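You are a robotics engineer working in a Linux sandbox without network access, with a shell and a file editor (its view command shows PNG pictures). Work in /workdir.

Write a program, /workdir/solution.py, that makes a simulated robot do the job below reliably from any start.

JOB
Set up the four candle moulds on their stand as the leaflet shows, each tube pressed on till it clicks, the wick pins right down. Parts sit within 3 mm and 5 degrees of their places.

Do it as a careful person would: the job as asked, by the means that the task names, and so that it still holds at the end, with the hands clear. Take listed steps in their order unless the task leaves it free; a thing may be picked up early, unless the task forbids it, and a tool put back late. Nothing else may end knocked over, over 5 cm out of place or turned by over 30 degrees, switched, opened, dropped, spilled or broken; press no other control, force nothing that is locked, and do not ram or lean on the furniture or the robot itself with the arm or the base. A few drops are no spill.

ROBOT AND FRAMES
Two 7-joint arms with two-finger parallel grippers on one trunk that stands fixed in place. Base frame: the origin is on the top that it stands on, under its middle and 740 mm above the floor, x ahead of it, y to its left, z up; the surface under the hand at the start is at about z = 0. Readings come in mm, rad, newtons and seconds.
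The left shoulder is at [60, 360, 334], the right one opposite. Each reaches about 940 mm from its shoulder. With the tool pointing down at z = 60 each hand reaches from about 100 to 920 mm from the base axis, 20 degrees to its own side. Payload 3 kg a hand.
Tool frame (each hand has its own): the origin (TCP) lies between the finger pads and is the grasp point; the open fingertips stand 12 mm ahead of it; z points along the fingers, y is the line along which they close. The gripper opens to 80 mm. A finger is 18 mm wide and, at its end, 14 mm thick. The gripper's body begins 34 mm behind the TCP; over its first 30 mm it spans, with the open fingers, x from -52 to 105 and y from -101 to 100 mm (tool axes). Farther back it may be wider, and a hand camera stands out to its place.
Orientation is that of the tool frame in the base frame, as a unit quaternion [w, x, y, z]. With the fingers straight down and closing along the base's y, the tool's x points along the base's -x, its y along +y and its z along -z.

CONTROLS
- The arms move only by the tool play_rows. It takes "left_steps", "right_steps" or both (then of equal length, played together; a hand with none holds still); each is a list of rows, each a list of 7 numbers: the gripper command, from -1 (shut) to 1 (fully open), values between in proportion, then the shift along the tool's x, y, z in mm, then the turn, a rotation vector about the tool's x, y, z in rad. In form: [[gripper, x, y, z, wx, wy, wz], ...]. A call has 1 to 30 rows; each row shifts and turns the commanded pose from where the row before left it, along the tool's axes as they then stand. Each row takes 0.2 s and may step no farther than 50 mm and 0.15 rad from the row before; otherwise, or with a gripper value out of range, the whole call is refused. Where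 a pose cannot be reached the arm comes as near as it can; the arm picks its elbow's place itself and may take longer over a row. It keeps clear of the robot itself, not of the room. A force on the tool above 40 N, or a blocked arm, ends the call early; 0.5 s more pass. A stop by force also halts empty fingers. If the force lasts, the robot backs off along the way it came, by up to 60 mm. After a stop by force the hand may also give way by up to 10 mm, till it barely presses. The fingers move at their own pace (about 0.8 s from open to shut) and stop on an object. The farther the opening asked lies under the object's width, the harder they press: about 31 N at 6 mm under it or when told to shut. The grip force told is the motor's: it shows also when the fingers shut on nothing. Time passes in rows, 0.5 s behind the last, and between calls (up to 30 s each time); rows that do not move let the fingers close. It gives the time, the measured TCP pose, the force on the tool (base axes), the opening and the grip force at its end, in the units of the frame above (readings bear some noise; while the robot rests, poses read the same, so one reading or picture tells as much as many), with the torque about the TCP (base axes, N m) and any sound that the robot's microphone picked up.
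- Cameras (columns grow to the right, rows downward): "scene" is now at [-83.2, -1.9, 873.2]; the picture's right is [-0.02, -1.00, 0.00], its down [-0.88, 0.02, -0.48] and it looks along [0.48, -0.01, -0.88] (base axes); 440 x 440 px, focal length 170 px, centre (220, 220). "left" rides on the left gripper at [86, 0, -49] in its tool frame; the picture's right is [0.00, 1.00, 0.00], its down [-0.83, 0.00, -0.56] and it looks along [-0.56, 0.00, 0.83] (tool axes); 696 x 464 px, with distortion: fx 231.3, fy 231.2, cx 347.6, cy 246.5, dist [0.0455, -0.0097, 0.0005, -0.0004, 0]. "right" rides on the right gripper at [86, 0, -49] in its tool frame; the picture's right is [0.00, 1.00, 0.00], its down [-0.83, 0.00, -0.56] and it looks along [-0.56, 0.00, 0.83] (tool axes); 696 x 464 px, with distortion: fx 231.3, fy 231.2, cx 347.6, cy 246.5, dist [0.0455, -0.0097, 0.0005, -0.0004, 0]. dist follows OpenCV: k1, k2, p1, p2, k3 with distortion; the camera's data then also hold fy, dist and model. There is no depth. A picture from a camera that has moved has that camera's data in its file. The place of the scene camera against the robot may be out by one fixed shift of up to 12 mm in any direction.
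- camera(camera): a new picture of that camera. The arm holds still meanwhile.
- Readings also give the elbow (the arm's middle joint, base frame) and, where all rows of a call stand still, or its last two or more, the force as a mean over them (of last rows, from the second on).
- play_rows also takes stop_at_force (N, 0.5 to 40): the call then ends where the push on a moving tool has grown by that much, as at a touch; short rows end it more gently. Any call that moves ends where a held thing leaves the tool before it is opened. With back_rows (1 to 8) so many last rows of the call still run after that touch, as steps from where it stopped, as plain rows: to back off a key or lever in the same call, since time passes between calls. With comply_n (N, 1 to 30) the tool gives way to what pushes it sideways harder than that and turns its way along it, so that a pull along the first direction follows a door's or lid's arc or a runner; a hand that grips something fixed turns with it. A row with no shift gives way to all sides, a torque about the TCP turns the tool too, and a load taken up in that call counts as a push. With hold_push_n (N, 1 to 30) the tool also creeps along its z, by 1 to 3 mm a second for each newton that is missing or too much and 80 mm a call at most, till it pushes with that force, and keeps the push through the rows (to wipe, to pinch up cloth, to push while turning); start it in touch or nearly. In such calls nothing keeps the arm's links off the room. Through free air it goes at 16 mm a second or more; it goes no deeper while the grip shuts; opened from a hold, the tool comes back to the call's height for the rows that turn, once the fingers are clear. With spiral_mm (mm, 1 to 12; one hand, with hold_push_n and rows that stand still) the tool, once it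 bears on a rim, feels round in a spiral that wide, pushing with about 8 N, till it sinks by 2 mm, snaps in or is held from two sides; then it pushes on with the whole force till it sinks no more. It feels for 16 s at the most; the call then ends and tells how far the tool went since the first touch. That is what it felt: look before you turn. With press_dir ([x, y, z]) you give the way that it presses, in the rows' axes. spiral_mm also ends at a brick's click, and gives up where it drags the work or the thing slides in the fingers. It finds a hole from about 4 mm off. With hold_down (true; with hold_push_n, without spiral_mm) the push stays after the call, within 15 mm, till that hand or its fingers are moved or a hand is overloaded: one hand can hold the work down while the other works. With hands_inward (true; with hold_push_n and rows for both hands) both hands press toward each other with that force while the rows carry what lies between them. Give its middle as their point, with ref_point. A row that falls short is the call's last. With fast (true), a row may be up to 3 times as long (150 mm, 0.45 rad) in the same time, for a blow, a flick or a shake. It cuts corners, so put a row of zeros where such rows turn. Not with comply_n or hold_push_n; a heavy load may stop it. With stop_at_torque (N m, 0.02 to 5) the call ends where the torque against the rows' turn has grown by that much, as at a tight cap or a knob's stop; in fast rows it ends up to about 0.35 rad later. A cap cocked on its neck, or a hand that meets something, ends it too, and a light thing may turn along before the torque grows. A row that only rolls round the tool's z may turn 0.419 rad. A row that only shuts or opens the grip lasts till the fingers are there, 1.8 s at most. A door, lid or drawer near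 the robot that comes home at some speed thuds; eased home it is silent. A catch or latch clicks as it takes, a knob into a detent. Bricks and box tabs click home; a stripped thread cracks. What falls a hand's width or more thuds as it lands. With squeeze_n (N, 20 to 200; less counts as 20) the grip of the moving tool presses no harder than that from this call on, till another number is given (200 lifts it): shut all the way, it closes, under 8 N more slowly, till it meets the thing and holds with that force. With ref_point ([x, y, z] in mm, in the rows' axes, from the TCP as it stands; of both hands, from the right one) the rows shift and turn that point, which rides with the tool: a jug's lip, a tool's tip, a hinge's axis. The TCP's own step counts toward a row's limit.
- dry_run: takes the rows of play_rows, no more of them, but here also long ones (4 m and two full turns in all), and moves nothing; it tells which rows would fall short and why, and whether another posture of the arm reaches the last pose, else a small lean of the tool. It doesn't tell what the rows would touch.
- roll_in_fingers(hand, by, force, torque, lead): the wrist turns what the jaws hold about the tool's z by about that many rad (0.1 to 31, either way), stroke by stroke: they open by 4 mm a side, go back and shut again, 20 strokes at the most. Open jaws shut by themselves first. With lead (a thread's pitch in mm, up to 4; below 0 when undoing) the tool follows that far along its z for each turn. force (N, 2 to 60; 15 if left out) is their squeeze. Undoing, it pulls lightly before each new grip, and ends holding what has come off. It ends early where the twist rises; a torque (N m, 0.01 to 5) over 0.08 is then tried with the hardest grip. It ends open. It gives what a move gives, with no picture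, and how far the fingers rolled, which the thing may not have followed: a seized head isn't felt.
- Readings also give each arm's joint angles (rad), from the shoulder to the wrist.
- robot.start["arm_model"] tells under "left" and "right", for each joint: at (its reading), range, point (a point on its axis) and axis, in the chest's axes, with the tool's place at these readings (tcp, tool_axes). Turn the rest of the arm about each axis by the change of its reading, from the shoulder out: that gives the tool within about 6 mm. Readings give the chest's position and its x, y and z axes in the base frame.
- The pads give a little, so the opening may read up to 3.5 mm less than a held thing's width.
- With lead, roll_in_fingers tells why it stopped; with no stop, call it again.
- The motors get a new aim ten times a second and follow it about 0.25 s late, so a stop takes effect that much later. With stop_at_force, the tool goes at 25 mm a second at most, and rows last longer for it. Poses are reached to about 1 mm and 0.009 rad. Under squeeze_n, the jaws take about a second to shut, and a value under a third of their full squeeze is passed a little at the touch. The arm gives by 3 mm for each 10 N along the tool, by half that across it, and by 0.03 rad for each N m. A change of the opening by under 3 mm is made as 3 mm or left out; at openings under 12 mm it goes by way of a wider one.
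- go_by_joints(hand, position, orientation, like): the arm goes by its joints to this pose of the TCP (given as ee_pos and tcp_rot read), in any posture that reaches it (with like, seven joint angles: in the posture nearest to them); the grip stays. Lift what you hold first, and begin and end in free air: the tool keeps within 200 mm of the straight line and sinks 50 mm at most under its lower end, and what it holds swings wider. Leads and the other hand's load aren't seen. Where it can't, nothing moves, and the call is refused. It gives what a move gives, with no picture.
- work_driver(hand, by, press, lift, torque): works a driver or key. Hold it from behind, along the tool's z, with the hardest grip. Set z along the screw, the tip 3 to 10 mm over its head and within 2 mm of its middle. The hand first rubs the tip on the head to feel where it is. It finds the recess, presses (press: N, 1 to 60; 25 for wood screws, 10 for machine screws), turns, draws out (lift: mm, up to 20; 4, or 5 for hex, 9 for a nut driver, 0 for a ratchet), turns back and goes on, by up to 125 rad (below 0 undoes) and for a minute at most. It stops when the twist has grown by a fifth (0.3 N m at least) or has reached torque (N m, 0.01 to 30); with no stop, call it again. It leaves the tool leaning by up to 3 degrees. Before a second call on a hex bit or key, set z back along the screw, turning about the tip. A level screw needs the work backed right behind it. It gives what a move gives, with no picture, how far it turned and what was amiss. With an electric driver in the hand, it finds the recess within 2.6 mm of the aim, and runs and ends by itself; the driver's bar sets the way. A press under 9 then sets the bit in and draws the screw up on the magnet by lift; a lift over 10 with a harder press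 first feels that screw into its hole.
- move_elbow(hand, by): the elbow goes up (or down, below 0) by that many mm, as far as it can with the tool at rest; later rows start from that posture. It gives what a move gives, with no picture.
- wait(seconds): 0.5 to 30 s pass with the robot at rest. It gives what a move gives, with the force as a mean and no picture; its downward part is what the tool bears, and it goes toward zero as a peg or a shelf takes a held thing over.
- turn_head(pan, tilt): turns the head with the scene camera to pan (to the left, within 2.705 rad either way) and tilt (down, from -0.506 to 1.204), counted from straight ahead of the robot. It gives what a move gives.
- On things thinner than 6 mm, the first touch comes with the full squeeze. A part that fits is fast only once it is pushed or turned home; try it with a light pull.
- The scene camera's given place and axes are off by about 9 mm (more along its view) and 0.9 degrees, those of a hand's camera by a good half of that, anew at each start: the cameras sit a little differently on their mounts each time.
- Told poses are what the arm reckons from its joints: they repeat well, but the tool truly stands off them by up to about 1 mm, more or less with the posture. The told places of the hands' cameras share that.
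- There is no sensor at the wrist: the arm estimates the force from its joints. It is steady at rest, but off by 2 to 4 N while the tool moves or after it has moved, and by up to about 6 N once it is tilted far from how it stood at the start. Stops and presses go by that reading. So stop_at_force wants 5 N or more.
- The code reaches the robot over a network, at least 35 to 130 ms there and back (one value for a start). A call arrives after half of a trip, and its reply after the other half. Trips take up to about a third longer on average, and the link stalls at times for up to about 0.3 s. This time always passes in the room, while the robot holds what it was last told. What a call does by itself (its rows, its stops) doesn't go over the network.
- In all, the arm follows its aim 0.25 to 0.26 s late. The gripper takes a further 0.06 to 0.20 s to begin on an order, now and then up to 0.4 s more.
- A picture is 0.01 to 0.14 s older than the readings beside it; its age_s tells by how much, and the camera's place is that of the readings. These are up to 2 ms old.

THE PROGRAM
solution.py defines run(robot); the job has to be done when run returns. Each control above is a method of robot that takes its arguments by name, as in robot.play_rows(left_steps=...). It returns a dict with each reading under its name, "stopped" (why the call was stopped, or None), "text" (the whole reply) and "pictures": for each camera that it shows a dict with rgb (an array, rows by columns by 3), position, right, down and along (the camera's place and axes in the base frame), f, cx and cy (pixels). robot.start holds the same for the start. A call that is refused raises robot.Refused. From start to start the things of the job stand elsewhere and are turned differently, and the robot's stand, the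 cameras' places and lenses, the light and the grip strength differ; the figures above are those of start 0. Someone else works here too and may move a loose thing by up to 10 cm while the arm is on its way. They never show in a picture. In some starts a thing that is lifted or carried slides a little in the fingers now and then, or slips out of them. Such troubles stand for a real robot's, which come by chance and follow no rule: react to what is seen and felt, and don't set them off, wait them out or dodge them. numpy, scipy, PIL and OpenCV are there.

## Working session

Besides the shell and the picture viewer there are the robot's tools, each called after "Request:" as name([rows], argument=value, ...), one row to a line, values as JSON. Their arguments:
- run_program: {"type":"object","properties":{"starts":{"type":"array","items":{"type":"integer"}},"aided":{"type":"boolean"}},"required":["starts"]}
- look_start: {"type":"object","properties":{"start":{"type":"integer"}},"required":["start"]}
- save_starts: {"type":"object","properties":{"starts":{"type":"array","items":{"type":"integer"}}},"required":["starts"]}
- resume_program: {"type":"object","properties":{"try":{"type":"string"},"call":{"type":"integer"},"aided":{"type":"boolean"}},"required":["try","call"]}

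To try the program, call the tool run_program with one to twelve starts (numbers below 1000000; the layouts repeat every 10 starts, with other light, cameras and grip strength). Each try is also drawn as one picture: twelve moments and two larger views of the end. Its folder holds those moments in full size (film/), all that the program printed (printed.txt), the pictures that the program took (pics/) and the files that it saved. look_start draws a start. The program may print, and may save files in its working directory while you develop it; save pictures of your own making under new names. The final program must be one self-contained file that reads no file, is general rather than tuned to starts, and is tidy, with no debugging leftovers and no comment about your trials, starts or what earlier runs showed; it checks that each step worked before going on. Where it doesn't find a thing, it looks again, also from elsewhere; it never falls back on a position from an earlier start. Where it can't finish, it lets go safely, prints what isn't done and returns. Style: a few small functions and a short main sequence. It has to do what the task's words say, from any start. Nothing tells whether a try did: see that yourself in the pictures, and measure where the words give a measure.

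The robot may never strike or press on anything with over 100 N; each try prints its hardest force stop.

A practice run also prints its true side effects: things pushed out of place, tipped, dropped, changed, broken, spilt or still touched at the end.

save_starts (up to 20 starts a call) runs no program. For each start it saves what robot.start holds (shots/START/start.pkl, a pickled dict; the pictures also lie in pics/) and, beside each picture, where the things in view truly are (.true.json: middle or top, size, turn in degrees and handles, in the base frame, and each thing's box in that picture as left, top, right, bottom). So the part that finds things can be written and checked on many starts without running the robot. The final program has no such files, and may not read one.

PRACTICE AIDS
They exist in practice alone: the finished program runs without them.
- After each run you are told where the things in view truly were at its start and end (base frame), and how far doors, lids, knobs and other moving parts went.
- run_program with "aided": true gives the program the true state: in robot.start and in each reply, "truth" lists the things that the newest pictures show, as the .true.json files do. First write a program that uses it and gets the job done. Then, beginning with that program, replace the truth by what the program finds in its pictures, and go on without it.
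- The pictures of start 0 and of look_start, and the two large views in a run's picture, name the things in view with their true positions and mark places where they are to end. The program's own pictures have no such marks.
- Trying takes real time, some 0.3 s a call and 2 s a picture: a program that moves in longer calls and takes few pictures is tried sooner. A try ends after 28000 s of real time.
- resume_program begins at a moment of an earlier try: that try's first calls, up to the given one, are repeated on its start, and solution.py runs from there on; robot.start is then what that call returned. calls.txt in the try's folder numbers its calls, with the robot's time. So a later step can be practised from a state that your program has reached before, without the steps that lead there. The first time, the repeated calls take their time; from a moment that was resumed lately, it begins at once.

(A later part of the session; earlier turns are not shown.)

```bash
cd /workdir; ls; ls src dev; cat src/a_poses.py src/b_things.py
```

```text
dev
pics
runs
shots
solution.py
src
start0
v
dev:
ba.py
chk.py
col.py
g1.py
g2.py
g3.py
g4.py
g5.py
g6.py
geo.py
lib0.py
mont.py
mounts.pkl
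off.py
t1.py
t2.py
t_phys.py
t_survey.py
x1.pkl
x2.pkl

src:
a_poses.py
b_things.py
c_sight.py
d_arm.py
"""Sets up the four candle moulds on their stand: feet, tubes, wick bar, wick pins.

Lengths are in mm and angles in degrees. A pose is a 4 x 4 matrix in the base frame.
"""
import itertools

import cv2
import numpy as np
from scipy.optimize import least_squares
from scipy.spatial.transform import Rotation


class NotDone(Exception):
    """A step that could not be finished."""


# ---------------------------------------------------------------- poses

def frame(position=(0, 0, 0), turn=(0, 0, 0)):
    pose = np.eye(4)
    pose[:3, :3] = cv2.Rodrigues(np.radians(np.asarray(turn, float)))[0]
    pose[:3, 3] = position
    return pose


def level(x=0, y=0, z=0, yaw=0):
    return frame((x, y, z), (0, 0, yaw))


def downward(lean=0):
    """Fingers down, the hand leaning toward its camera's side by that angle."""
    return frame(turn=(0, 180 - lean, 0))


def raised(pose, by):
    return level(z=by) @ pose


def at_height(pose, z):
    return raised(pose, z - pose[2, 3])


def moved(pose, points):
    return points @ pose[:3, :3].T + pose[:3, 3]


def yaw_of(pose):
    return np.degrees(np.arctan2(-pose[0, 1], pose[1, 1]))


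def between(start, end):
    """Shift and turn that lead from one pose to another, in the axes of the first."""
    step = np.linalg.inv(start) @ end
    return np.r_[step[:3, 3], Rotation.from_matrix(step[:3, :3]).as_rotvec(degrees=True)]


def length(vectors):
    return np.linalg.norm(vectors, axis=-1)


# ---------------------------------------------------------------- the parts of the set

# Per mould: colour, place along the stand, and the turn after which it looks the same.
MOULDS = {"round": ("red", -108, 15), "square": ("yellow", -36, 90),
          "hexagonal": ("green", 36, 60), "oval": ("purple", 108, 180)}
FOOTPRINTS = {"round": (0, 0, 25), "square": (22, 22, 0), "hexagonal": (3.5, 0, 23), "oval": (8, 0, 20)}
POSTS, BLOCK_HOLES = (-162, 162), (-60, -20, 20, 60)
NEAR, FAR, ALL = 1, -1, 0       # which side of an outline a camera sees


def ellipse(a, b, count=36):
    """An outline: rows of a point and its outward normal."""
    t = (np.arange(count) + 0.5) * 2 * np.pi / count
    normals = np.c_[b * np.cos(t), a * np.sin(t)]
    return np.c_[a * np.cos(t), b * np.sin(t), normals / length(normals)[:, None]]


def polygon(corners, spacing):
    rows = []
    for a, b in zip(corners, np.roll(corners, -1, axis=0)):
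        count = max(5, int(length(b - a) / spacing))
        normal = np.array([b[1] - a[1], a[0] - b[0]]) / length(b - a)
        rows += [[*(a + (b - a) * (k + 1) / (count + 1)), *normal] for k in range(count)]
    return np.array(rows)


def rectangle(a, b, spacing=8):
    return polygon(np.array([[a, -b], [a, b], [-a, b], [-a, -b]], float), spacing)


def contour(shape, grow=0):
    """The outline of a mould's foot, grown all round."""
    if shape == "square":
        return rectangle(22 + grow, 22 + grow, 4)
    if shape == "hexagonal":
        t = np.radians(np.arange(0, 360, 60))
        return polygon((23 + grow) / np.cos(np.pi / 6) * np.c_[np.cos(t), np.sin(t)], 4)
    a, b = (25, 25) if shape == "round" else (28, 20)
    return ellipse(a + grow, b + grow)


def edge(outline, z, side=ALL, bright=0, x=0):
    """Rows of point, normal, visible side, and whether the inside (1) or outside (-1) is brighter."""
    points = np.insert(outline[:, :2] + (x, 0), 2, z, axis=1)
    return np.c_[points, np.insert(outline[:, 2:], 2, 0, axis=1), np.tile((side, bright), (len(outline), 1))]


def probes(rim, inside, outside):
    """Pairs of points on and just off a thing's colour, each set (outward, upward) from an edge."""
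    pair = [rim[:, :3] + out * rim[:, 3:6] + (0, 0, up) for out, up in (inside, outside)]
    return np.c_[pair[0], rim[:, 3:7], pair[1]]


def silhouette(bottom, top):
    return [probes(bottom, (-2, 4), (4, 0)), probes(top, (-4, 0), (4, 0))]


class Thing:
    """What a thing looks like and the room it takes, with its origin in the middle of its underside.

    Its solids are upright prisms with rounded corners: x, y, half length, half width, radius, top.
    """

    def __init__(self, name, colour, turn, edges, pairs, solids):
        self.name, self.kind, self.colour, self.turn = name, name.split()[-1], colour, turn
        self.edges, self.pairs, self.solids = np.vstack(edges), np.vstack(pairs), np.array(solids, float)
        self.pose = None


def make_stand():
    bottom, top = edge(rectangle(180, 48), 0, NEAR), edge(rectangle(180, 48), 10, FAR)
    rims = [edge(contour(shape, grow), z, ALL, bright, x) for shape, (_, x, _) in MOULDS.items()
            for grow, z, bright in ((4.6, 15.6, 1), (0.65, 14.5, -1))]
    posts = [(x, 0, 0, 0, radius, z) for x in POSTS for radius, z in ((7, 122), (4, 140))]
    return Thing("stand", "blue", 360, [top] + rims, silhouette(bottom, top), [(0, 0, 180, 48, 0, 10)] + posts)


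def make_foot(shape):
    colour, _, turn = MOULDS[shape]
    bottom, top = edge(contour(shape), 0, NEAR), edge(contour(shape, -5.8), 26, FAR)
    edges = [bottom, top, edge(contour(shape), 15.3, NEAR), edge(contour(shape, -7.5), 26, NEAR)]
    return Thing(f"{shape} foot", colour, turn, edges, silhouette(bottom, top), [(0, 0, *FOOTPRINTS[shape], 26)])


def make_tube(shape):
    colour, _, turn = MOULDS[shape]
    bottom = edge(contour(shape, -0.8), 0, NEAR)
    edges = [bottom, edge(contour(shape, -0.8), 12, NEAR),
             edge(contour(shape, -1.1), 80, ALL, 1), edge(contour(shape, -4.1), 80, ALL, -1)]
    pairs = [probes(bottom, (0, 6), (5, 0)), probes(bottom, (0, 6), (-2, 20))]
    return Thing(f"{shape} tube", colour, turn, edges, pairs, [(0, 0, *FOOTPRINTS[shape], 80)])


def make_bar():
    bottom, top = edge(rectangle(176, 13), 0, NEAR), edge(rectangle(176, 13), 14, FAR)
    holes = [edge(ellipse(4.5, 4.5, 12), 14, x=x) for _, x, _ in MOULDS.values()]
    holes += [edge(ellipse(6.7, 6.7, 12), 14, x=x) for x in POSTS]
    return Thing("wick bar", "wood", 180, [bottom, top] + holes, silhouette(bottom, top), [(0, 0, 176, 13, 0, 14)])


def make_block():
    bottom, top = edge(rectangle(80, 25), 0, NEAR), edge(rectangle(80, 25), 50, FAR)
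    edges = [bottom, top, edge(rectangle(80, 25), 50, NEAR)]
    return Thing("pin block", "wood", 180, edges, silhouette(bottom, top), [(0, 0, 80, 25, 0, 50)])


def make_leaflet():
    board = edge(rectangle(210, 149, 20), 0)
    slope = frame((0, -22.5, 135.5), (60, 0, 0))
    pairs = probes(board, (-6, 0), (10, 0))
    pairs[:, :3], pairs[:, 7:] = moved(slope, pairs[:, :3]), moved(slope, pairs[:, 7:])
    steps = [(0, (y + 100) / 2, 212, (100 - y) / 2, 0, 200 + 1.74 * y) for y in range(-100, 50, 15)]
    return Thing("leaflet", "white", 360, [board], [pairs], steps)
```

```bash
cd /workdir; cat src/c_sight.py src/d_arm.py
```

```text
# ---------------------------------------------------------------- seeing

# Hue, its tolerance, and the saturations at which a colour begins to count and counts in full.
COLOURS = {"red": (37, 13, 0.10, 0.25), "yellow": (79, 9, 0.10, 0.28), "green": (148, 25, 0.06, 0.16),
           "blue": (242, 20, 0.05, 0.13), "purple": (312, 25, 0.05, 0.14), "wood": (72, 20, 0.18, 0.28)}
TABLE = np.mgrid[60:640:4, -520:560:4].transpose(1, 2, 0).astype(float)


class Picture:
    """A hand camera's picture, rid of distortion, with what the hand hides masked out."""

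    def __init__(self, shot, mount, hiding):
        axes = np.array([shot["right"], shot["down"], shot["along"]]).T
        self.told = frame(shot["position"], Rotation.from_matrix(axes).as_rotvec(degrees=True))
        self.pose = self.told @ mount
        self.lens = np.array([[shot["f"], 0, shot["cx"]], [0, shot.get("fy", shot["f"]), shot["cy"]], [0, 0, 1]])
        dist = np.array(shot.get("dist", [0] * 5), float)
        rgb = cv2.GaussianBlur(cv2.undistort(np.float32(shot["rgb"]), self.lens, dist), (0, 0), 0.55)
        self.lab = cv2.cvtColor(rgb / 255, cv2.COLOR_RGB2Lab)

        blind = np.uint8(cv2.undistort(np.ones(rgb.shape[:2]), self.lens, dist) < 0.99)
        blind[:2] = blind[-22:] = blind[:, :2] = blind[:, -2:] = 1
        for cloud in hiding:
            ahead = cloud[(cloud - self.pose[:3, 3]) @ self.pose[:3, 2] > 15]
            cv2.fillConvexPoly(blind, cv2.convexHull(np.int32(self.project(ahead))), 1)
        self.clear = 1 - cv2.dilate(blind, np.ones((7, 7), np.uint8))

        red, green, blue = np.log(rgb + 10).transpose(2, 0, 1)
        chroma = (red - green) / np.sqrt(2) + 1j * (red + green - 2 * blue) / np.sqrt(6)
        grey = chroma[(abs(chroma) < 0.13) & (self.clear > 0)]
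        chroma -= np.percentile(grey.real, 35) + 1j * np.percentile(grey.imag, 35)
        self.colours = {"white": 2.5 * green}
        for name, (hue, tolerance, faint, full) in COLOURS.items():
            off = abs(np.angle(chroma * np.exp(-1j * np.radians(hue)), deg=True))
            share = np.clip(3 - 2.5 * off / tolerance, 0, 1) * np.clip((abs(chroma) - faint) / (full - faint), 0, 1)
            self.colours[name] = np.float32(share)

    def project(self, points, camera=None):
        camera = self.pose if camera is None else camera
        rays = (points - camera[:3, 3]) @ (camera[:3, :3] @ self.lens.T)
        return rays[..., :2] / np.maximum(rays[..., 2:], 1e-3)

    def sample(self, image, points):
        """The image's values at these points, and whether the points are in view."""
        u, v = np.moveaxis(np.clip(self.project(points) + 0.5, 0, np.array(image.shape[::-1]) - 1).astype(int), -1, 0)
        return image[v, u], self.clear[v, u] > 0

    def facing(self, rows, pose):
        """Which rows of an outline lie on the side that shows."""
        sight = moved(np.linalg.inv(pose), self.pose[:3, 3]) - rows[:, :3]
        slant = np.sum(sight * rows[:, 3:6], axis=1) / length(sight)
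        return (rows[:, 6] == ALL) | (rows[:, 6] * slant > np.where(rows[:, 6] == NEAR, 0.12, 0.0))

    def edges_near(self, edges, pose, reach):
        """Model points, the edge found within reach (pixels) across each, and that direction."""
        edges = edges[self.facing(edges, pose) & self.sample(self.clear, moved(pose, edges[:, :3]))[1]]
        if not len(edges):
            return np.zeros((0, 3)), np.zeros((0, 2)), np.zeros((0, 2))
        at = self.project(moved(pose, edges[:, :3]))
        along = self.project(moved(pose, edges[:, :3] + 0.1 * np.cross((0, 0, 1), edges[:, 3:6]))) - at
        along /= length(along)[:, None] + 1e-12
        across = along[:, ::-1] * (-1, 1)
        offsets = np.arange(-reach - 1, reach + 1.1, 0.5)
        lines = at[:, None] + offsets[:, None] * across[:, None]
        profile = sum(cv2.remap(self.lab, np.float32(lines + k * along[:, None]), None, cv2.INTER_CUBIC)
                      for k in (-1, 0, 1)) / 3
        slope = profile[:, 2:] - profile[:, :-2]
        strength = np.where(edges[:, 7:] != 0, -edges[:, 7:] * slope[..., 0], length(slope * (1, 1.5, 1.5)))
        before, middle, after = strength[:, :-2], strength[:, 1:-1], strength[:, 2:]
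        peaks = (middle >= before) & (middle > after) & (middle > 1.2)
        best = np.argmax(peaks * middle * np.exp(-(offsets[2:-2] / reach) ** 2), axis=1)
        exact = offsets[2:-2] + 0.25 * (before - after) / np.minimum(before - 2 * middle + after, -1e-6)
        found = peaks.any(axis=1)
        offset = exact[np.arange(len(best)), best]
        return edges[found, :3], (at + offset[:, None] * across)[found], across[found]


def likeness(thing, pose, pictures, shifts=np.zeros((1, 3))):
    """From 0 to 1: how well the thing's colour ends where it would, at the pose plus each shift."""
    total, count = np.zeros((2, len(shifts)))
    for picture in pictures:
        pairs = thing.pairs[picture.facing(thing.pairs, pose)]
        image = picture.colours[thing.colour]
        inside, seen = picture.sample(image, moved(pose, pairs[:, :3]) + shifts[:, None])
        outside, seen_too = picture.sample(image, moved(pose, pairs[:, 7:]) + shifts[:, None])
        total += np.sum(np.clip(inside - outside, 0, 1) * (seen & seen_too), axis=1)
        count += np.sum(seen & seen_too, axis=1)
    return total / np.maximum(count, 0.2 * len(thing.pairs))


def best_near(thing, pose, pictures, span, turns):
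    """The likeliest pose on a grid of shifts (up to span) and turns about this one."""
    shifts = np.mgrid[-span:span:11j, -span:span:11j, 0:1].reshape(3, -1).T
    best = -1, pose
    for turn in turns:
        turned = pose @ level(yaw=turn)
        scores = likeness(thing, turned, pictures, shifts) - 1e-4 * length(shifts) - 1e-4 * abs(turn)
        if scores.max() > best[0]:
            best = scores.max(), level(*shifts[scores.argmax()]) @ turned
    return best


def patches(colour, pictures, z, least):
    """Level poses of the patches of a colour on the table, along their length, with their sizes."""
    points = np.insert(TABLE, 2, z, axis=2)
    values, seen = np.array([picture.sample(picture.colours[colour], points) for picture in pictures]).swapaxes(0, 1)
    share = cv2.GaussianBlur(np.sum(values * seen, axis=0) / np.maximum(seen.sum(axis=0), 1), (0, 0), 1.5)
    count, labels = cv2.connectedComponents(np.uint8(share > least))
    found = []
    for label in sorted(range(1, count), key=lambda k: -share[labels == k].sum()):
        (x, y), (a, b), yaw = cv2.minAreaRect(np.float32(TABLE[labels == label]))
        found.append((level(x, y, 0, yaw + 90 * (b > a)), max(a, b), min(a, b)))
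    return found


def fit(edges, pose, pictures, slack, reaches, mount_slack=(0,) * 6):
    """Lays the edges on those of the pictures. The slack tells how far each coordinate may be off.

    Gives the pose, the change to the cameras' mount, and how many edge points agree.
    """
    slack = np.r_[slack, mount_slack]
    free = np.flatnonzero(slack)

    def unpack(values):
        change = np.zeros(12)
        change[free] = values * slack[free]
        return pose @ frame(change[:3], change[3:6]), frame(change[6:9], change[9:])

    def misses(values):
        place, mount = unpack(values)
        gaps = [np.sum((picture.project(moved(place, points), camera @ mount) - at) * across, axis=1)
                for picture, camera, (points, at, across) in zip(pictures, cameras, found)]
        return np.concatenate(gaps + [values])

    cameras, values = [picture.pose for picture in pictures], np.zeros(len(free))
    for reach in reaches:
        found = [picture.edges_near(edges, unpack(values)[0], reach) for picture in pictures]
        values = least_squares(misses, values, loss="cauchy", f_scale=max(0.4, reach / 5), max_nfev=15).x
        for picture, camera in zip(pictures, cameras):
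            picture.pose = camera @ unpack(values)[1]
    return *unpack(values), int(np.sum(abs(misses(values)[:-len(free)]) < 0.6))


# ---------------------------------------------------------------- arms

WRIST = 210          # from the grasp point back to the wrist


class Arm:
    """One arm with its gripper and hand camera."""

    def __init__(self, robot, hand):
        self.robot, self.hand, self.reading = robot, hand, robot.start
        self.side = 1 if hand == "left" else -1
        self.shoulder = np.array([60.0, 360.0 * self.side, 334.0])
        self.rest = level(410, 490 * self.side, 400) @ downward()
        self.opening = 80
        self.mount = np.eye(4)      # how the camera sits off its told place

    def read(self, name):
        return self.reading[f"{self.hand}_{name}"]

    @property
    def pose(self):
        w, x, y, z = self.read("tcp_rot")
        return frame(self.read("ee_pos"), Rotation.from_quat([x, y, z, w]).as_rotvec(degrees=True))

    def polar(self, pose):
        """Radius, bearing and height of the wrist, roll off the middle of its range, and lean."""
        x, y, z = pose[:3, 3] - WRIST * pose[:3, 2] - self.shoulder
        bearing, yaw = np.degrees(np.arctan2(y, x)), yaw_of(pose)
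        roll = (yaw - bearing + 45 * self.side + 180) % 360 - 180
        return np.r_[np.hypot(x, y), bearing, z, roll, between(level(yaw=yaw) @ downward(), pose)[3:]]

    def from_polar(self, radius, bearing, z, roll, *lean):
        wrist = level(*self.shoulder, bearing) @ level(radius, 0, z, roll - 45 * self.side)
        return wrist @ downward() @ frame(turn=lean) @ level(z=WRIST)

    def ease(self, pose):
        """Margin to the limits of reach (mm) and of wrist roll (degrees), whichever is less."""
        radius, _, z, roll = self.polar(pose)[:4]
        span = np.hypot(radius - 88, z)
        return min(span - 215, 706 - span, radius - 200, 2 * (160 - abs(roll)))

    def arc(self, start, goal, parts):
        a, b = self.polar(start), self.polar(goal)
        return [self.from_polar(*(a + (b - a) * t)) for t in np.linspace(0, 1, parts + 1)]

    def rows(self, poses):
        steps = [between(a, b) for a, b in zip(poses, poses[1:])]
        return [[self.opening / 40 - 1, *s[:3].tolist(), *np.radians(s[3:]).tolist()] for s in steps]

    def play(self, rows, **options):
        """Plays rows; tells whether they ran without a stop."""
        for first in range(0, len(rows), 30):
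            self.reading = self.robot.play_rows(**{f"{self.hand}_steps": rows[first:first + 30]}, **options)
            if self.reading["stopped"]:
                return False
        return True

    def move(self, goal, step=45, **options):
        probe = np.array(self.rows(self.arc(self.pose, goal, 12)))
        parts = 12 * max(length(probe[:, 1:4]).max() / step, length(probe[:, 4:]).max() / 0.14)
        return self.play(self.rows(self.arc(self.pose, goal, int(parts) + 1)), **options)

    def grip(self, opening):
        self.opening = float(np.clip(opening, 0, 80))
        self.play(self.rows([np.eye(4)] * 2))
        return self.read("width")

    def reaches(self, waypoints):
        poses = [self.pose]
        for goal in waypoints:
            poses += self.arc(poses[-1], goal, 4)[1:]
        return "fall short" not in self.robot.dry_run(**{f"{self.hand}_steps": self.rows(poses)})["text"]
```

```bash
cd /workdir; cat dev/off.py dev/t1.py dev/t2.py
```

```text
import glob, pickle, time, sys
from PIL import Image
import os
exec(''.join(open(f).read() for f in sorted(glob.glob('/workdir/src/[a-e]_*.py'))))
np.set_printoptions(precision=2, suppress=True, linewidth=170)
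def box(x, y, z, step=7):
    axes = [np.linspace(a, b, int((b - a) / s) + 2) for (a, b), s in ((x, step), (y, step), (z, 40))]
    return np.stack(np.meshgrid(*axes), -1).reshape(-1, 3)
def fingers_(w):
    return [np.vstack([box((-9, 9), (w / 2, w / 2 + 14), (-8, 12)), box((-10, 10), (w / 2, w / 2 + 27), (-34, -20))]) * (1, s, 1) for s in (1, -1)]
def load(f, mount=np.eye(4), extra=()):
    d = pickle.load(open(f, 'rb'))
    p = Picture(d, mount, [moved(d['tool'], c) for c in fingers_(d['width'])] + list(extra)); p.d = d; p.name = f.split('/')[-1]
    return p
def truth_of(pics):
    out = {}
    for p in pics:
        for t in p.d['truth'] or []: out[t['name'].replace('candle mould ', '')] = t
    return out
def terr(pose, t, sym=180):
    return np.r_[pose[:2, 3] - t['centre'][:2], (yaw_of(pose) - t['yaw'] + sym / 2) % sym - sym / 2]
def show(p, L, box=None, sc=3, mask=True):
    im = (cv2.cvtColor(p.lab, cv2.COLOR_Lab2RGB) * 255).clip(0, 255).astype(np.uint8)
    if mask: im[p.clear == 0] //= 2
    uv = np.concatenate([p.project(moved(M, E[p.facing(E, M), :3])) for E, M in L])
    if box is None:
        ok = uv[(uv > 0).all(1) & (uv < (696, 464)).all(1)]
        if not len(ok): ok = np.array([[340, 230.]])
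        lo = np.clip(ok.min(0) - 14, 0, [680, 450]).astype(int); hi = np.clip(ok.max(0) + 14, lo + 10, [696, 464]).astype(int); box = (*lo, *hi)
    im = cv2.resize(im[box[1]:box[3], box[0]:box[2]], None, fx=sc, fy=sc, interpolation=cv2.INTER_CUBIC)
    for u in uv:
        q = (u - box[:2] + .5) * sc - .5
        if abs(q).max() < 1e4: cv2.circle(im, (int(round(q[0])), int(round(q[1]))), 1 if sc > 1.5 else 0, (0, 255, 255), -1)
    return im[::-1, ::-1]
def sheet(ims, f, W=1800):
    x = y = h = 0; pos = []
    for i in ims:
        if x + i.shape[1] > W and x > 0: x = 0; y += h + 2; h = 0
        pos.append((x, y)); x += i.shape[1] + 2; h = max(h, i.shape[0])
    S = Image.new('RGB', (max(p[0] + i.shape[1] for p, i in zip(pos, ims)), y + h))
    for i, p in zip(ims, pos): S.paste(Image.fromarray(np.ascontiguousarray(i)), p)
    S.save(f)
STARTS = (0, 1, 2, 3, 4, 5, 6, 7, 8, 9, 11, 16)
exec(open('/workdir/dev/off.py').read())
stand = make_stand()
M = {}
def calibrate(pics):
    pose = min(patches('blue', pics, 8, 0.4)[:4], key=lambda q: abs(q[1] - 360) + abs(q[2] - 96))[0]
    plate = stand.edges[stand.edges[:, 6] == FAR]
    plate = np.vstack([plate, edge(rectangle(180, 48), 0, NEAR)])
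    labs = [p.lab for p in pics]
    for p in pics: p.lab = cv2.GaussianBlur(np.dstack([p.colours['blue'] * 40] * 3), (0, 0), 1.5)
    pose, m1, n = fit(plate, pose, pics, (20, 20, 0, 0, 0, 5), (24, 12, 6), (10, 10, 10, 1, 1, 1))
    for p, l in zip(pics, labs): p.lab = l
    pose, _, n = max((fit(stand.edges, pose @ level(yaw=t), pics, (3, 3, 0, 0, 0, 1), (3,)) for t in (0, 180)), key=lambda r: r[2])
    pose, m2, n = fit(stand.edges, pose, pics, (3, 3, 0, 0, 0, 1), (3, 2, 2), (5, 5, 5, .5, .5, .5))
    return pose, m1 @ m2, n, between(np.eye(4), m2)
for s in STARTS:
    for h in ('left', 'right'):
        t0 = time.time()
        pics = [load(f) for f in sorted(glob.glob(f'runs/007_start{s}/p*{h}*.pkl'))]; t1 = time.time()
        pose, m, n, d = calibrate(pics); M[s, h] = m, pose
        out = [s, h[0], terr(pose, truth_of(pics)['stand'], 360), between(np.eye(4), m), n]
        for idx in ([2, 3, 4, 6], [1, 2, 4, 5, 7]):
            sub = [pics[i] for i in idx]
            for p in sub: p.pose = p.told
            pose2, m2, n, d = calibrate(sub); out.append(between(m @ frame((0, 45, 100)), m2 @ frame((0, 45, 100)))[:3])
        print(*out, round(t1 - t0, 1), round(time.time() - t1, 1))
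pickle.dump(M, open('dev/mounts.pkl', 'wb'))
exec(open('/workdir/dev/off.py').read())
M = pickle.load(open('dev/mounts.pkl', 'rb'))
things = [make_foot(s) for s in MOULDS] + [make_tube(s) for s in MOULDS] + [make_bar(), make_block(), make_leaflet()]
def find(thing, pics):
    if thing.kind == 'leaflet':
        seeds = [(level(x, y, 0, -90), 50, np.arange(-40, 41, 5)) for x in (500, 600, 700) for y in range(-300, 301, 100)]
    else:
        z = {'foot': 13, 'tube': 6, 'bar': 7, 'block': 25}[thing.kind]
        turns = np.arange(-9, 10, 3) if thing.colour == 'wood' else np.arange(0, thing.turn, 15)
        seeds = [(pose, 25, turns) for pose, *_ in patches(thing.colour, pics, z, 0.08 if thing.kind == 'tube' else 0.4)[:6]]
    res = [best_near(thing, pose, pics, span, turns) for pose, span, turns in seeds]
    res = sorted((best_near(thing, pose, pics, 5, np.arange(-2, 2.1) * (1 if thing.colour in ('wood', 'white') else 4)) for _, pose in res), key=lambda r: -r[0])
    if not res: return 0, 0, np.eye(4), 0
    pose = res[0][1]; second = max([s for s, q in res if length(q[:2, 3] - pose[:2, 3]) > 30] + [0]); n = 0
    if thing.kind != 'leaflet': pose, _, n = fit(thing.edges, pose, pics, (3, 3, 0, 0, 0, 5), (3, 2))
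    return res[0][0], second, pose, n
IDX = [1, 2, 4, 5, 7]
for hands in (('left', 'right'), ('left',), ('right',)):
  R = {}; t0 = time.time()
  for s in STARTS:
    pics = [load(sorted(glob.glob(f'runs/007_start{s}/p*{h}*.pkl'))[i], M[s, h][0]) for h in hands for i in IDX]
    tr = truth_of(pics)
    for t in things:
        a, b, pose, n = find(t, pics); e = terr(pose, tr[t.name], t.turn)
        if t.turn == 15: e[2] = 0
        R.setdefault(t.name, []).append(np.r_[a, b, length(e[:2]), abs(e[2]), n, s])
  print(hands, (time.time() - t0) / 12)
  for k, v in R.items():
    v = np.array(v); print(f'{k:16s} score min {v[:,0].min():.2f} med {np.median(v[:,0]):.2f} second max {v[:,1].max():.2f} err {np.sort(v[:,2])[-3:]} yaw {np.sort(v[:,3])[-3:]} n {v[:,4].min()} worst {v[v[:,2].argmax(),5]}')
```

```bash
cd /workdir; cat dev/t_phys.py; cat dev/mont.py; ls runs runs/008_start0; sed -n 1,60p runs/008_start0/printed.txt | cut -c1-260
```

```text
import pickle
def snap(robot, arm, tag, n=[0]):
    r = robot.camera(camera=arm.hand)
    d = dict(r['pictures'][arm.hand]); d['truth'] = r.get('truth'); d['cam'] = arm.hand; d['tool'] = arm.pose; d['width'] = arm.read('width')
    pickle.dump(d, open(f'p{n[0]:02d}_{arm.hand}_{tag}.pkl', 'wb')); n[0] += 1
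    return r
LOG = open('log.txt', 'w')
def log(*a): print(*a, file=LOG, flush=True)
def tr(r, name): return [(t['centre'], t['yaw'], t['tilt'], t['foot_top_z']) for t in r['truth'] if t['name'] == name]
def extra(arm): return [l for l in arm.reading['text'].split('\n') if not any(l.startswith(k) for k in ('left', 'right', 'chest', 'head', 'time', 'stops so'))], [k for k in arm.reading if not any(k.startswith(q) for q in ('left', 'right', 'chest', 'head', 'time', 'stop', 'text', 'pict', 'truth'))]
def fine(arm, goal):
    for _ in range(5):
        arm.move(goal); e = between(goal, arm.pose)
        if length(e[:3]) < 0.6 and length(e[3:]) < 0.35: break
def err(arm, goal): return (arm.pose[:3, 3] - goal[:3, 3]).round(1), between(goal, arm.pose)[3:].round(1), arm.read('force')
def over(arm, goal, z=230):
    arm.move(at_height(arm.pose, z)); arm.move(at_height(goal, z))
def take(robot, arm, tool, width, name, up=40):
    arm.grip(width + 14); over(arm, tool); fine(arm, raised(tool, up)); r = snap(robot, arm, 'pre'); log(name, tr(r, name))
    arm.move(tool, stop_at_force=10); fine(arm, tool); log('grip', arm.grip(0)); snap(robot, arm, 'shut')
    ok = arm.move(at_height(tool, 230)); log('lift', ok, arm.read('width'), extra(arm))
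    if arm.read('width') < 3: log(tr(snap(robot, arm, 'lost'), name))
def trial(robot, arm, goal, mouth, off, name, force=8, deep=2):
    g = level(*off[:2]) @ goal; g[:3, :3] = level(yaw=off[2])[:3, :3] @ g[:3, :3]
    fine(arm, raised(g, mouth + 3)); ok = arm.move(raised(g, -deep), step=3, stop_at_force=force)
    log(name, off, ok, *err(arm, goal), extra(arm)[0][:0])
def run(robot):
    L, R = Arm(robot, 'left'), Arm(robot, 'right')
    for arm in (L, R):
        arm.move(at_height(arm.pose, 400)); arm.move(arm.rest)
    S = level(321.4, 33.7, 0, -87.46)
    G = level(z=19) @ downward()
    take(robot, R, level(296.8, 290.4, 0, 6.1) @ G, 44, 'square foot')
    goal = S @ level(-36, 0, 10, 180) @ G
    over(R, goal); snap(robot, R, 'high'); fine(R, raised(goal, 14)); log(tr(snap(robot, R, 'over'), 'square foot'))
    for off in ((0, 0, 0), (1, 0, 0), (-1, 0, 0), (0, 1, 0), (0, -1, 0), (2, 0, 0), (-2, 0, 0), (0, 2, 0), (0, -2, 0), (0, 0, 3), (3, 0, 0), (0, 3, 0)):
        trial(robot, R, goal, 5.6, off, 'foot'); R.move(raised(R.pose, 12))
    r = snap(robot, R, 'over'); log(tr(r, 'square foot'), tr(r, 'candle mould stand'))
    trial(robot, R, goal, 5.6, (2.5, 2.5, 0), 'foot')
    R.play(R.rows([np.eye(4)] * 3), hold_push_n=10, spiral_mm=5); log('spiral', *err(R, goal), extra(R))
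    r = snap(robot, R, 'in'); log(tr(r, 'square foot'), tr(r, 'candle mould stand'))
    R.grip(56); R.move(raised(R.pose, 45)); r = snap(robot, R, 'done'); log(tr(r, 'square foot'), tr(r, 'candle mould stand'))
    G = level(z=70) @ downward()
    take(robot, R, level(364.4, -337.4, 0, 69) @ G, 42, 'square tube')
    goal = S @ level(-36, 0, 25.3, 180) @ G
    over(R, goal); snap(robot, R, 'high'); fine(R, raised(goal, 22)); log(tr(snap(robot, R, 'over'), 'square tube'))
    for off in ((0, 0, 0), (1, 0, 0), (-1, 0, 0), (0, 1, 0), (0, -1, 0), (2, 0, 0), (-2, 0, 0), (0, 2, 0), (0, -2, 0), (0, 0, 3), (3, 0, 0), (0, 3, 0)):
        trial(robot, R, goal, 10.7, off, 'tube', force=5, deep=-4); R.move(raised(R.pose, 15))
    r = snap(robot, R, 'over'); log(tr(r, 'square tube'), tr(r, 'square foot'), tr(r, 'candle mould stand'))
    trial(robot, R, goal, 10.7, (0, 0, 0), 'tube', force=5)
    for i in range(14):
        R.play([[-1, 0, 0, 1, 0, 0, 0]]); log('press', *err(R, goal), extra(R))
        if R.read('force')[2] > 33 or R.reading['stopped']: break
    R.move(raised(R.pose, 9)); R.grip(54); R.move(raised(R.pose, 45)); r = snap(robot, R, 'done'); log(tr(r, 'square tube'), tr(r, 'square foot'), tr(r, 'candle mould stand'))
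    G = level(z=14.5) @ downward()
    take(robot, R, level(202.9, 129, 0, 85.6) @ G, 26, 'wick bar')
    goal = S @ level(0, 0, 122, 180) @ G
    over(R, level(-70) @ goal); snap(robot, R, 'high'); fine(R, level(-60, 0, 35) @ goal); snap(robot, R, 'side'); fine(R, raised(goal, 30)); log(tr(snap(robot, R, 'over'), 'wick bar'))
    for off in ((0, 0, 0), (1.5, 0, 0), (-1.5, 0, 0), (0, 1.5, 0), (0, -1.5, 0), (3, 0, 0), (-3, 0, 0), (0, 3, 0), (0, -3, 0), (0, 0, 1), (0, 0, -1)):
        trial(robot, R, goal, 18, off, 'bar', force=6); r = snap(robot, R, 'in'); log('   ', tr(r, 'wick bar')); R.move(raised(R.pose, 24))
    trial(robot, R, goal, 18, (0, 0, 0), 'bar', force=6)
    R.grip(40); R.move(raised(R.pose, 45)); r = snap(robot, R, 'done'); log(tr(r, 'wick bar'), tr(r, 'candle mould stand'))
    R.move(at_height(R.pose, 400)); R.move(R.rest)
    G = level(z=137) @ downward()
    for _ in range(2):
        L.grip(34); tool = level(531.4, 313, 0, -122) @ level(-20, 0, 6) @ G
        over(L, tool, 300); fine(L, raised(tool, 35)); log(tr(snap(robot, L, 'pre'), 'wick pin')); fine(L, tool); log('grip', L.grip(0))
        log(L.move(raised(tool, 70), step=15), extra(L), L.read('width'))
        if L.read('width') > 3: break
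    goal = S @ level(-36, 0, 13) @ G
    over(L, goal, 320); snap(robot, L, 'high'); fine(L, raised(goal, 135)); log(tr(snap(robot, L, 'over'), 'wick pin'))
    fine(L, level(30, 0, 135) @ goal); snap(robot, L, 'side')
    for off in ((0, 0, 0), (2, 0, 0), (-2, 0, 0), (0, 2, 0), (0, -2, 0), (3.5, 0, 0), (0, 3.5, 0)):
        trial(robot, L, goal, 125, off, 'pin', force=5, deep=-100); r = snap(robot, L, 'in'); log('   ', tr(r, 'wick pin')); L.move(raised(goal, 135))
    trial(robot, L, goal, 125, (0, 0, 0), 'pin', force=6, deep=3); r = snap(robot, L, 'in'); log('   ', tr(r, 'wick pin'))
    L.grip(34); L.move(raised(L.pose, 40)); r = snap(robot, L, 'done'); log(tr(r, 'wick pin'), tr(r, 'wick bar'))
    L.grip(0); L.move(raised(goal, 8), step=3, stop_at_force=8); log('top', *err(L, goal), extra(L))
    L.move(raised(L.pose, 40)); r = snap(robot, L, 'done'); log(tr(r, 'wick pin'), tr(r, 'wick bar'))
import sys, pickle, glob, numpy as np
from PIL import Image, ImageDraw
# usage: mont.py out cols scale rot files...
out, cols, sc, rot = sys.argv[1], int(sys.argv[2]), float(sys.argv[3]), int(sys.argv[4])
ims=[]
for f in sys.argv[5:]:
    im = Image.fromarray(pickle.load(open(f,'rb'))['rgb']) if f.endswith('.pkl') else Image.open(f).convert('RGB')
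    if rot: im=im.rotate(180)
    im=im.resize((int(im.width*sc),int(im.height*sc)),Image.LANCZOS)
    ImageDraw.Draw(im).text((4,4),'/'.join(f.split('/')[-1:]),fill=(255,255,0))
    ims.append(im)
w=max(i.width for i in ims);h=max(i.height for i in ims)
W=Image.new('RGB',(w*min(cols,len(ims)),h*((len(ims)+cols-1)//cols)))
for k,i in enumerate(ims): W.paste(i,((k%cols)*w,(k//cols)*h))
W.save(out)
runs:
002_start1
003_start0
004_start0
005_start0
006_start0
007_start0
007_start1
007_start11
007_start16
007_start2
007_start3
007_start4
007_start5
007_start6
007_start7
007_start8
007_start9
008_start0

runs/008_start0:
calls.txt
film
film.png
log.txt
p00_right_pre.pkl
p01_right_shut.pkl
p02_right_high.pkl
p03_right_over.pkl
p04_right_over.pkl
p05_right_in.pkl
p06_right_done.pkl
p07_right_pre.pkl
p08_right_shut.pkl
p09_right_high.pkl
p10_right_over.pkl
p11_right_over.pkl
p12_right_done.pkl
p13_right_pre.pkl
p14_right_shut.pkl
p15_right_high.pkl
p16_right_side.pkl
p17_right_over.pkl
p18_right_in.pkl
p19_right_in.pkl
p20_right_in.pkl
p21_right_in.pkl
p22_right_in.pkl
p23_right_in.pkl
p24_right_in.pkl
p25_right_in.pkl
p26_right_in.pkl
p27_right_in.pkl
p28_right_in.pkl
p29_right_done.pkl
p30_left_pre.pkl
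p31_left_high.pkl
p32_left_over.pkl
p33_left_side.pkl
p34_left_in.pkl
p35_left_in.pkl
p36_left_in.pkl
p37_left_in.pkl
p38_left_in.pkl
p39_left_in.pkl
p40_left_in.pkl
p41_left_in.pkl
p42_left_done.pkl
p43_left_done.pkl
pics
printed.txt
solution.py
```

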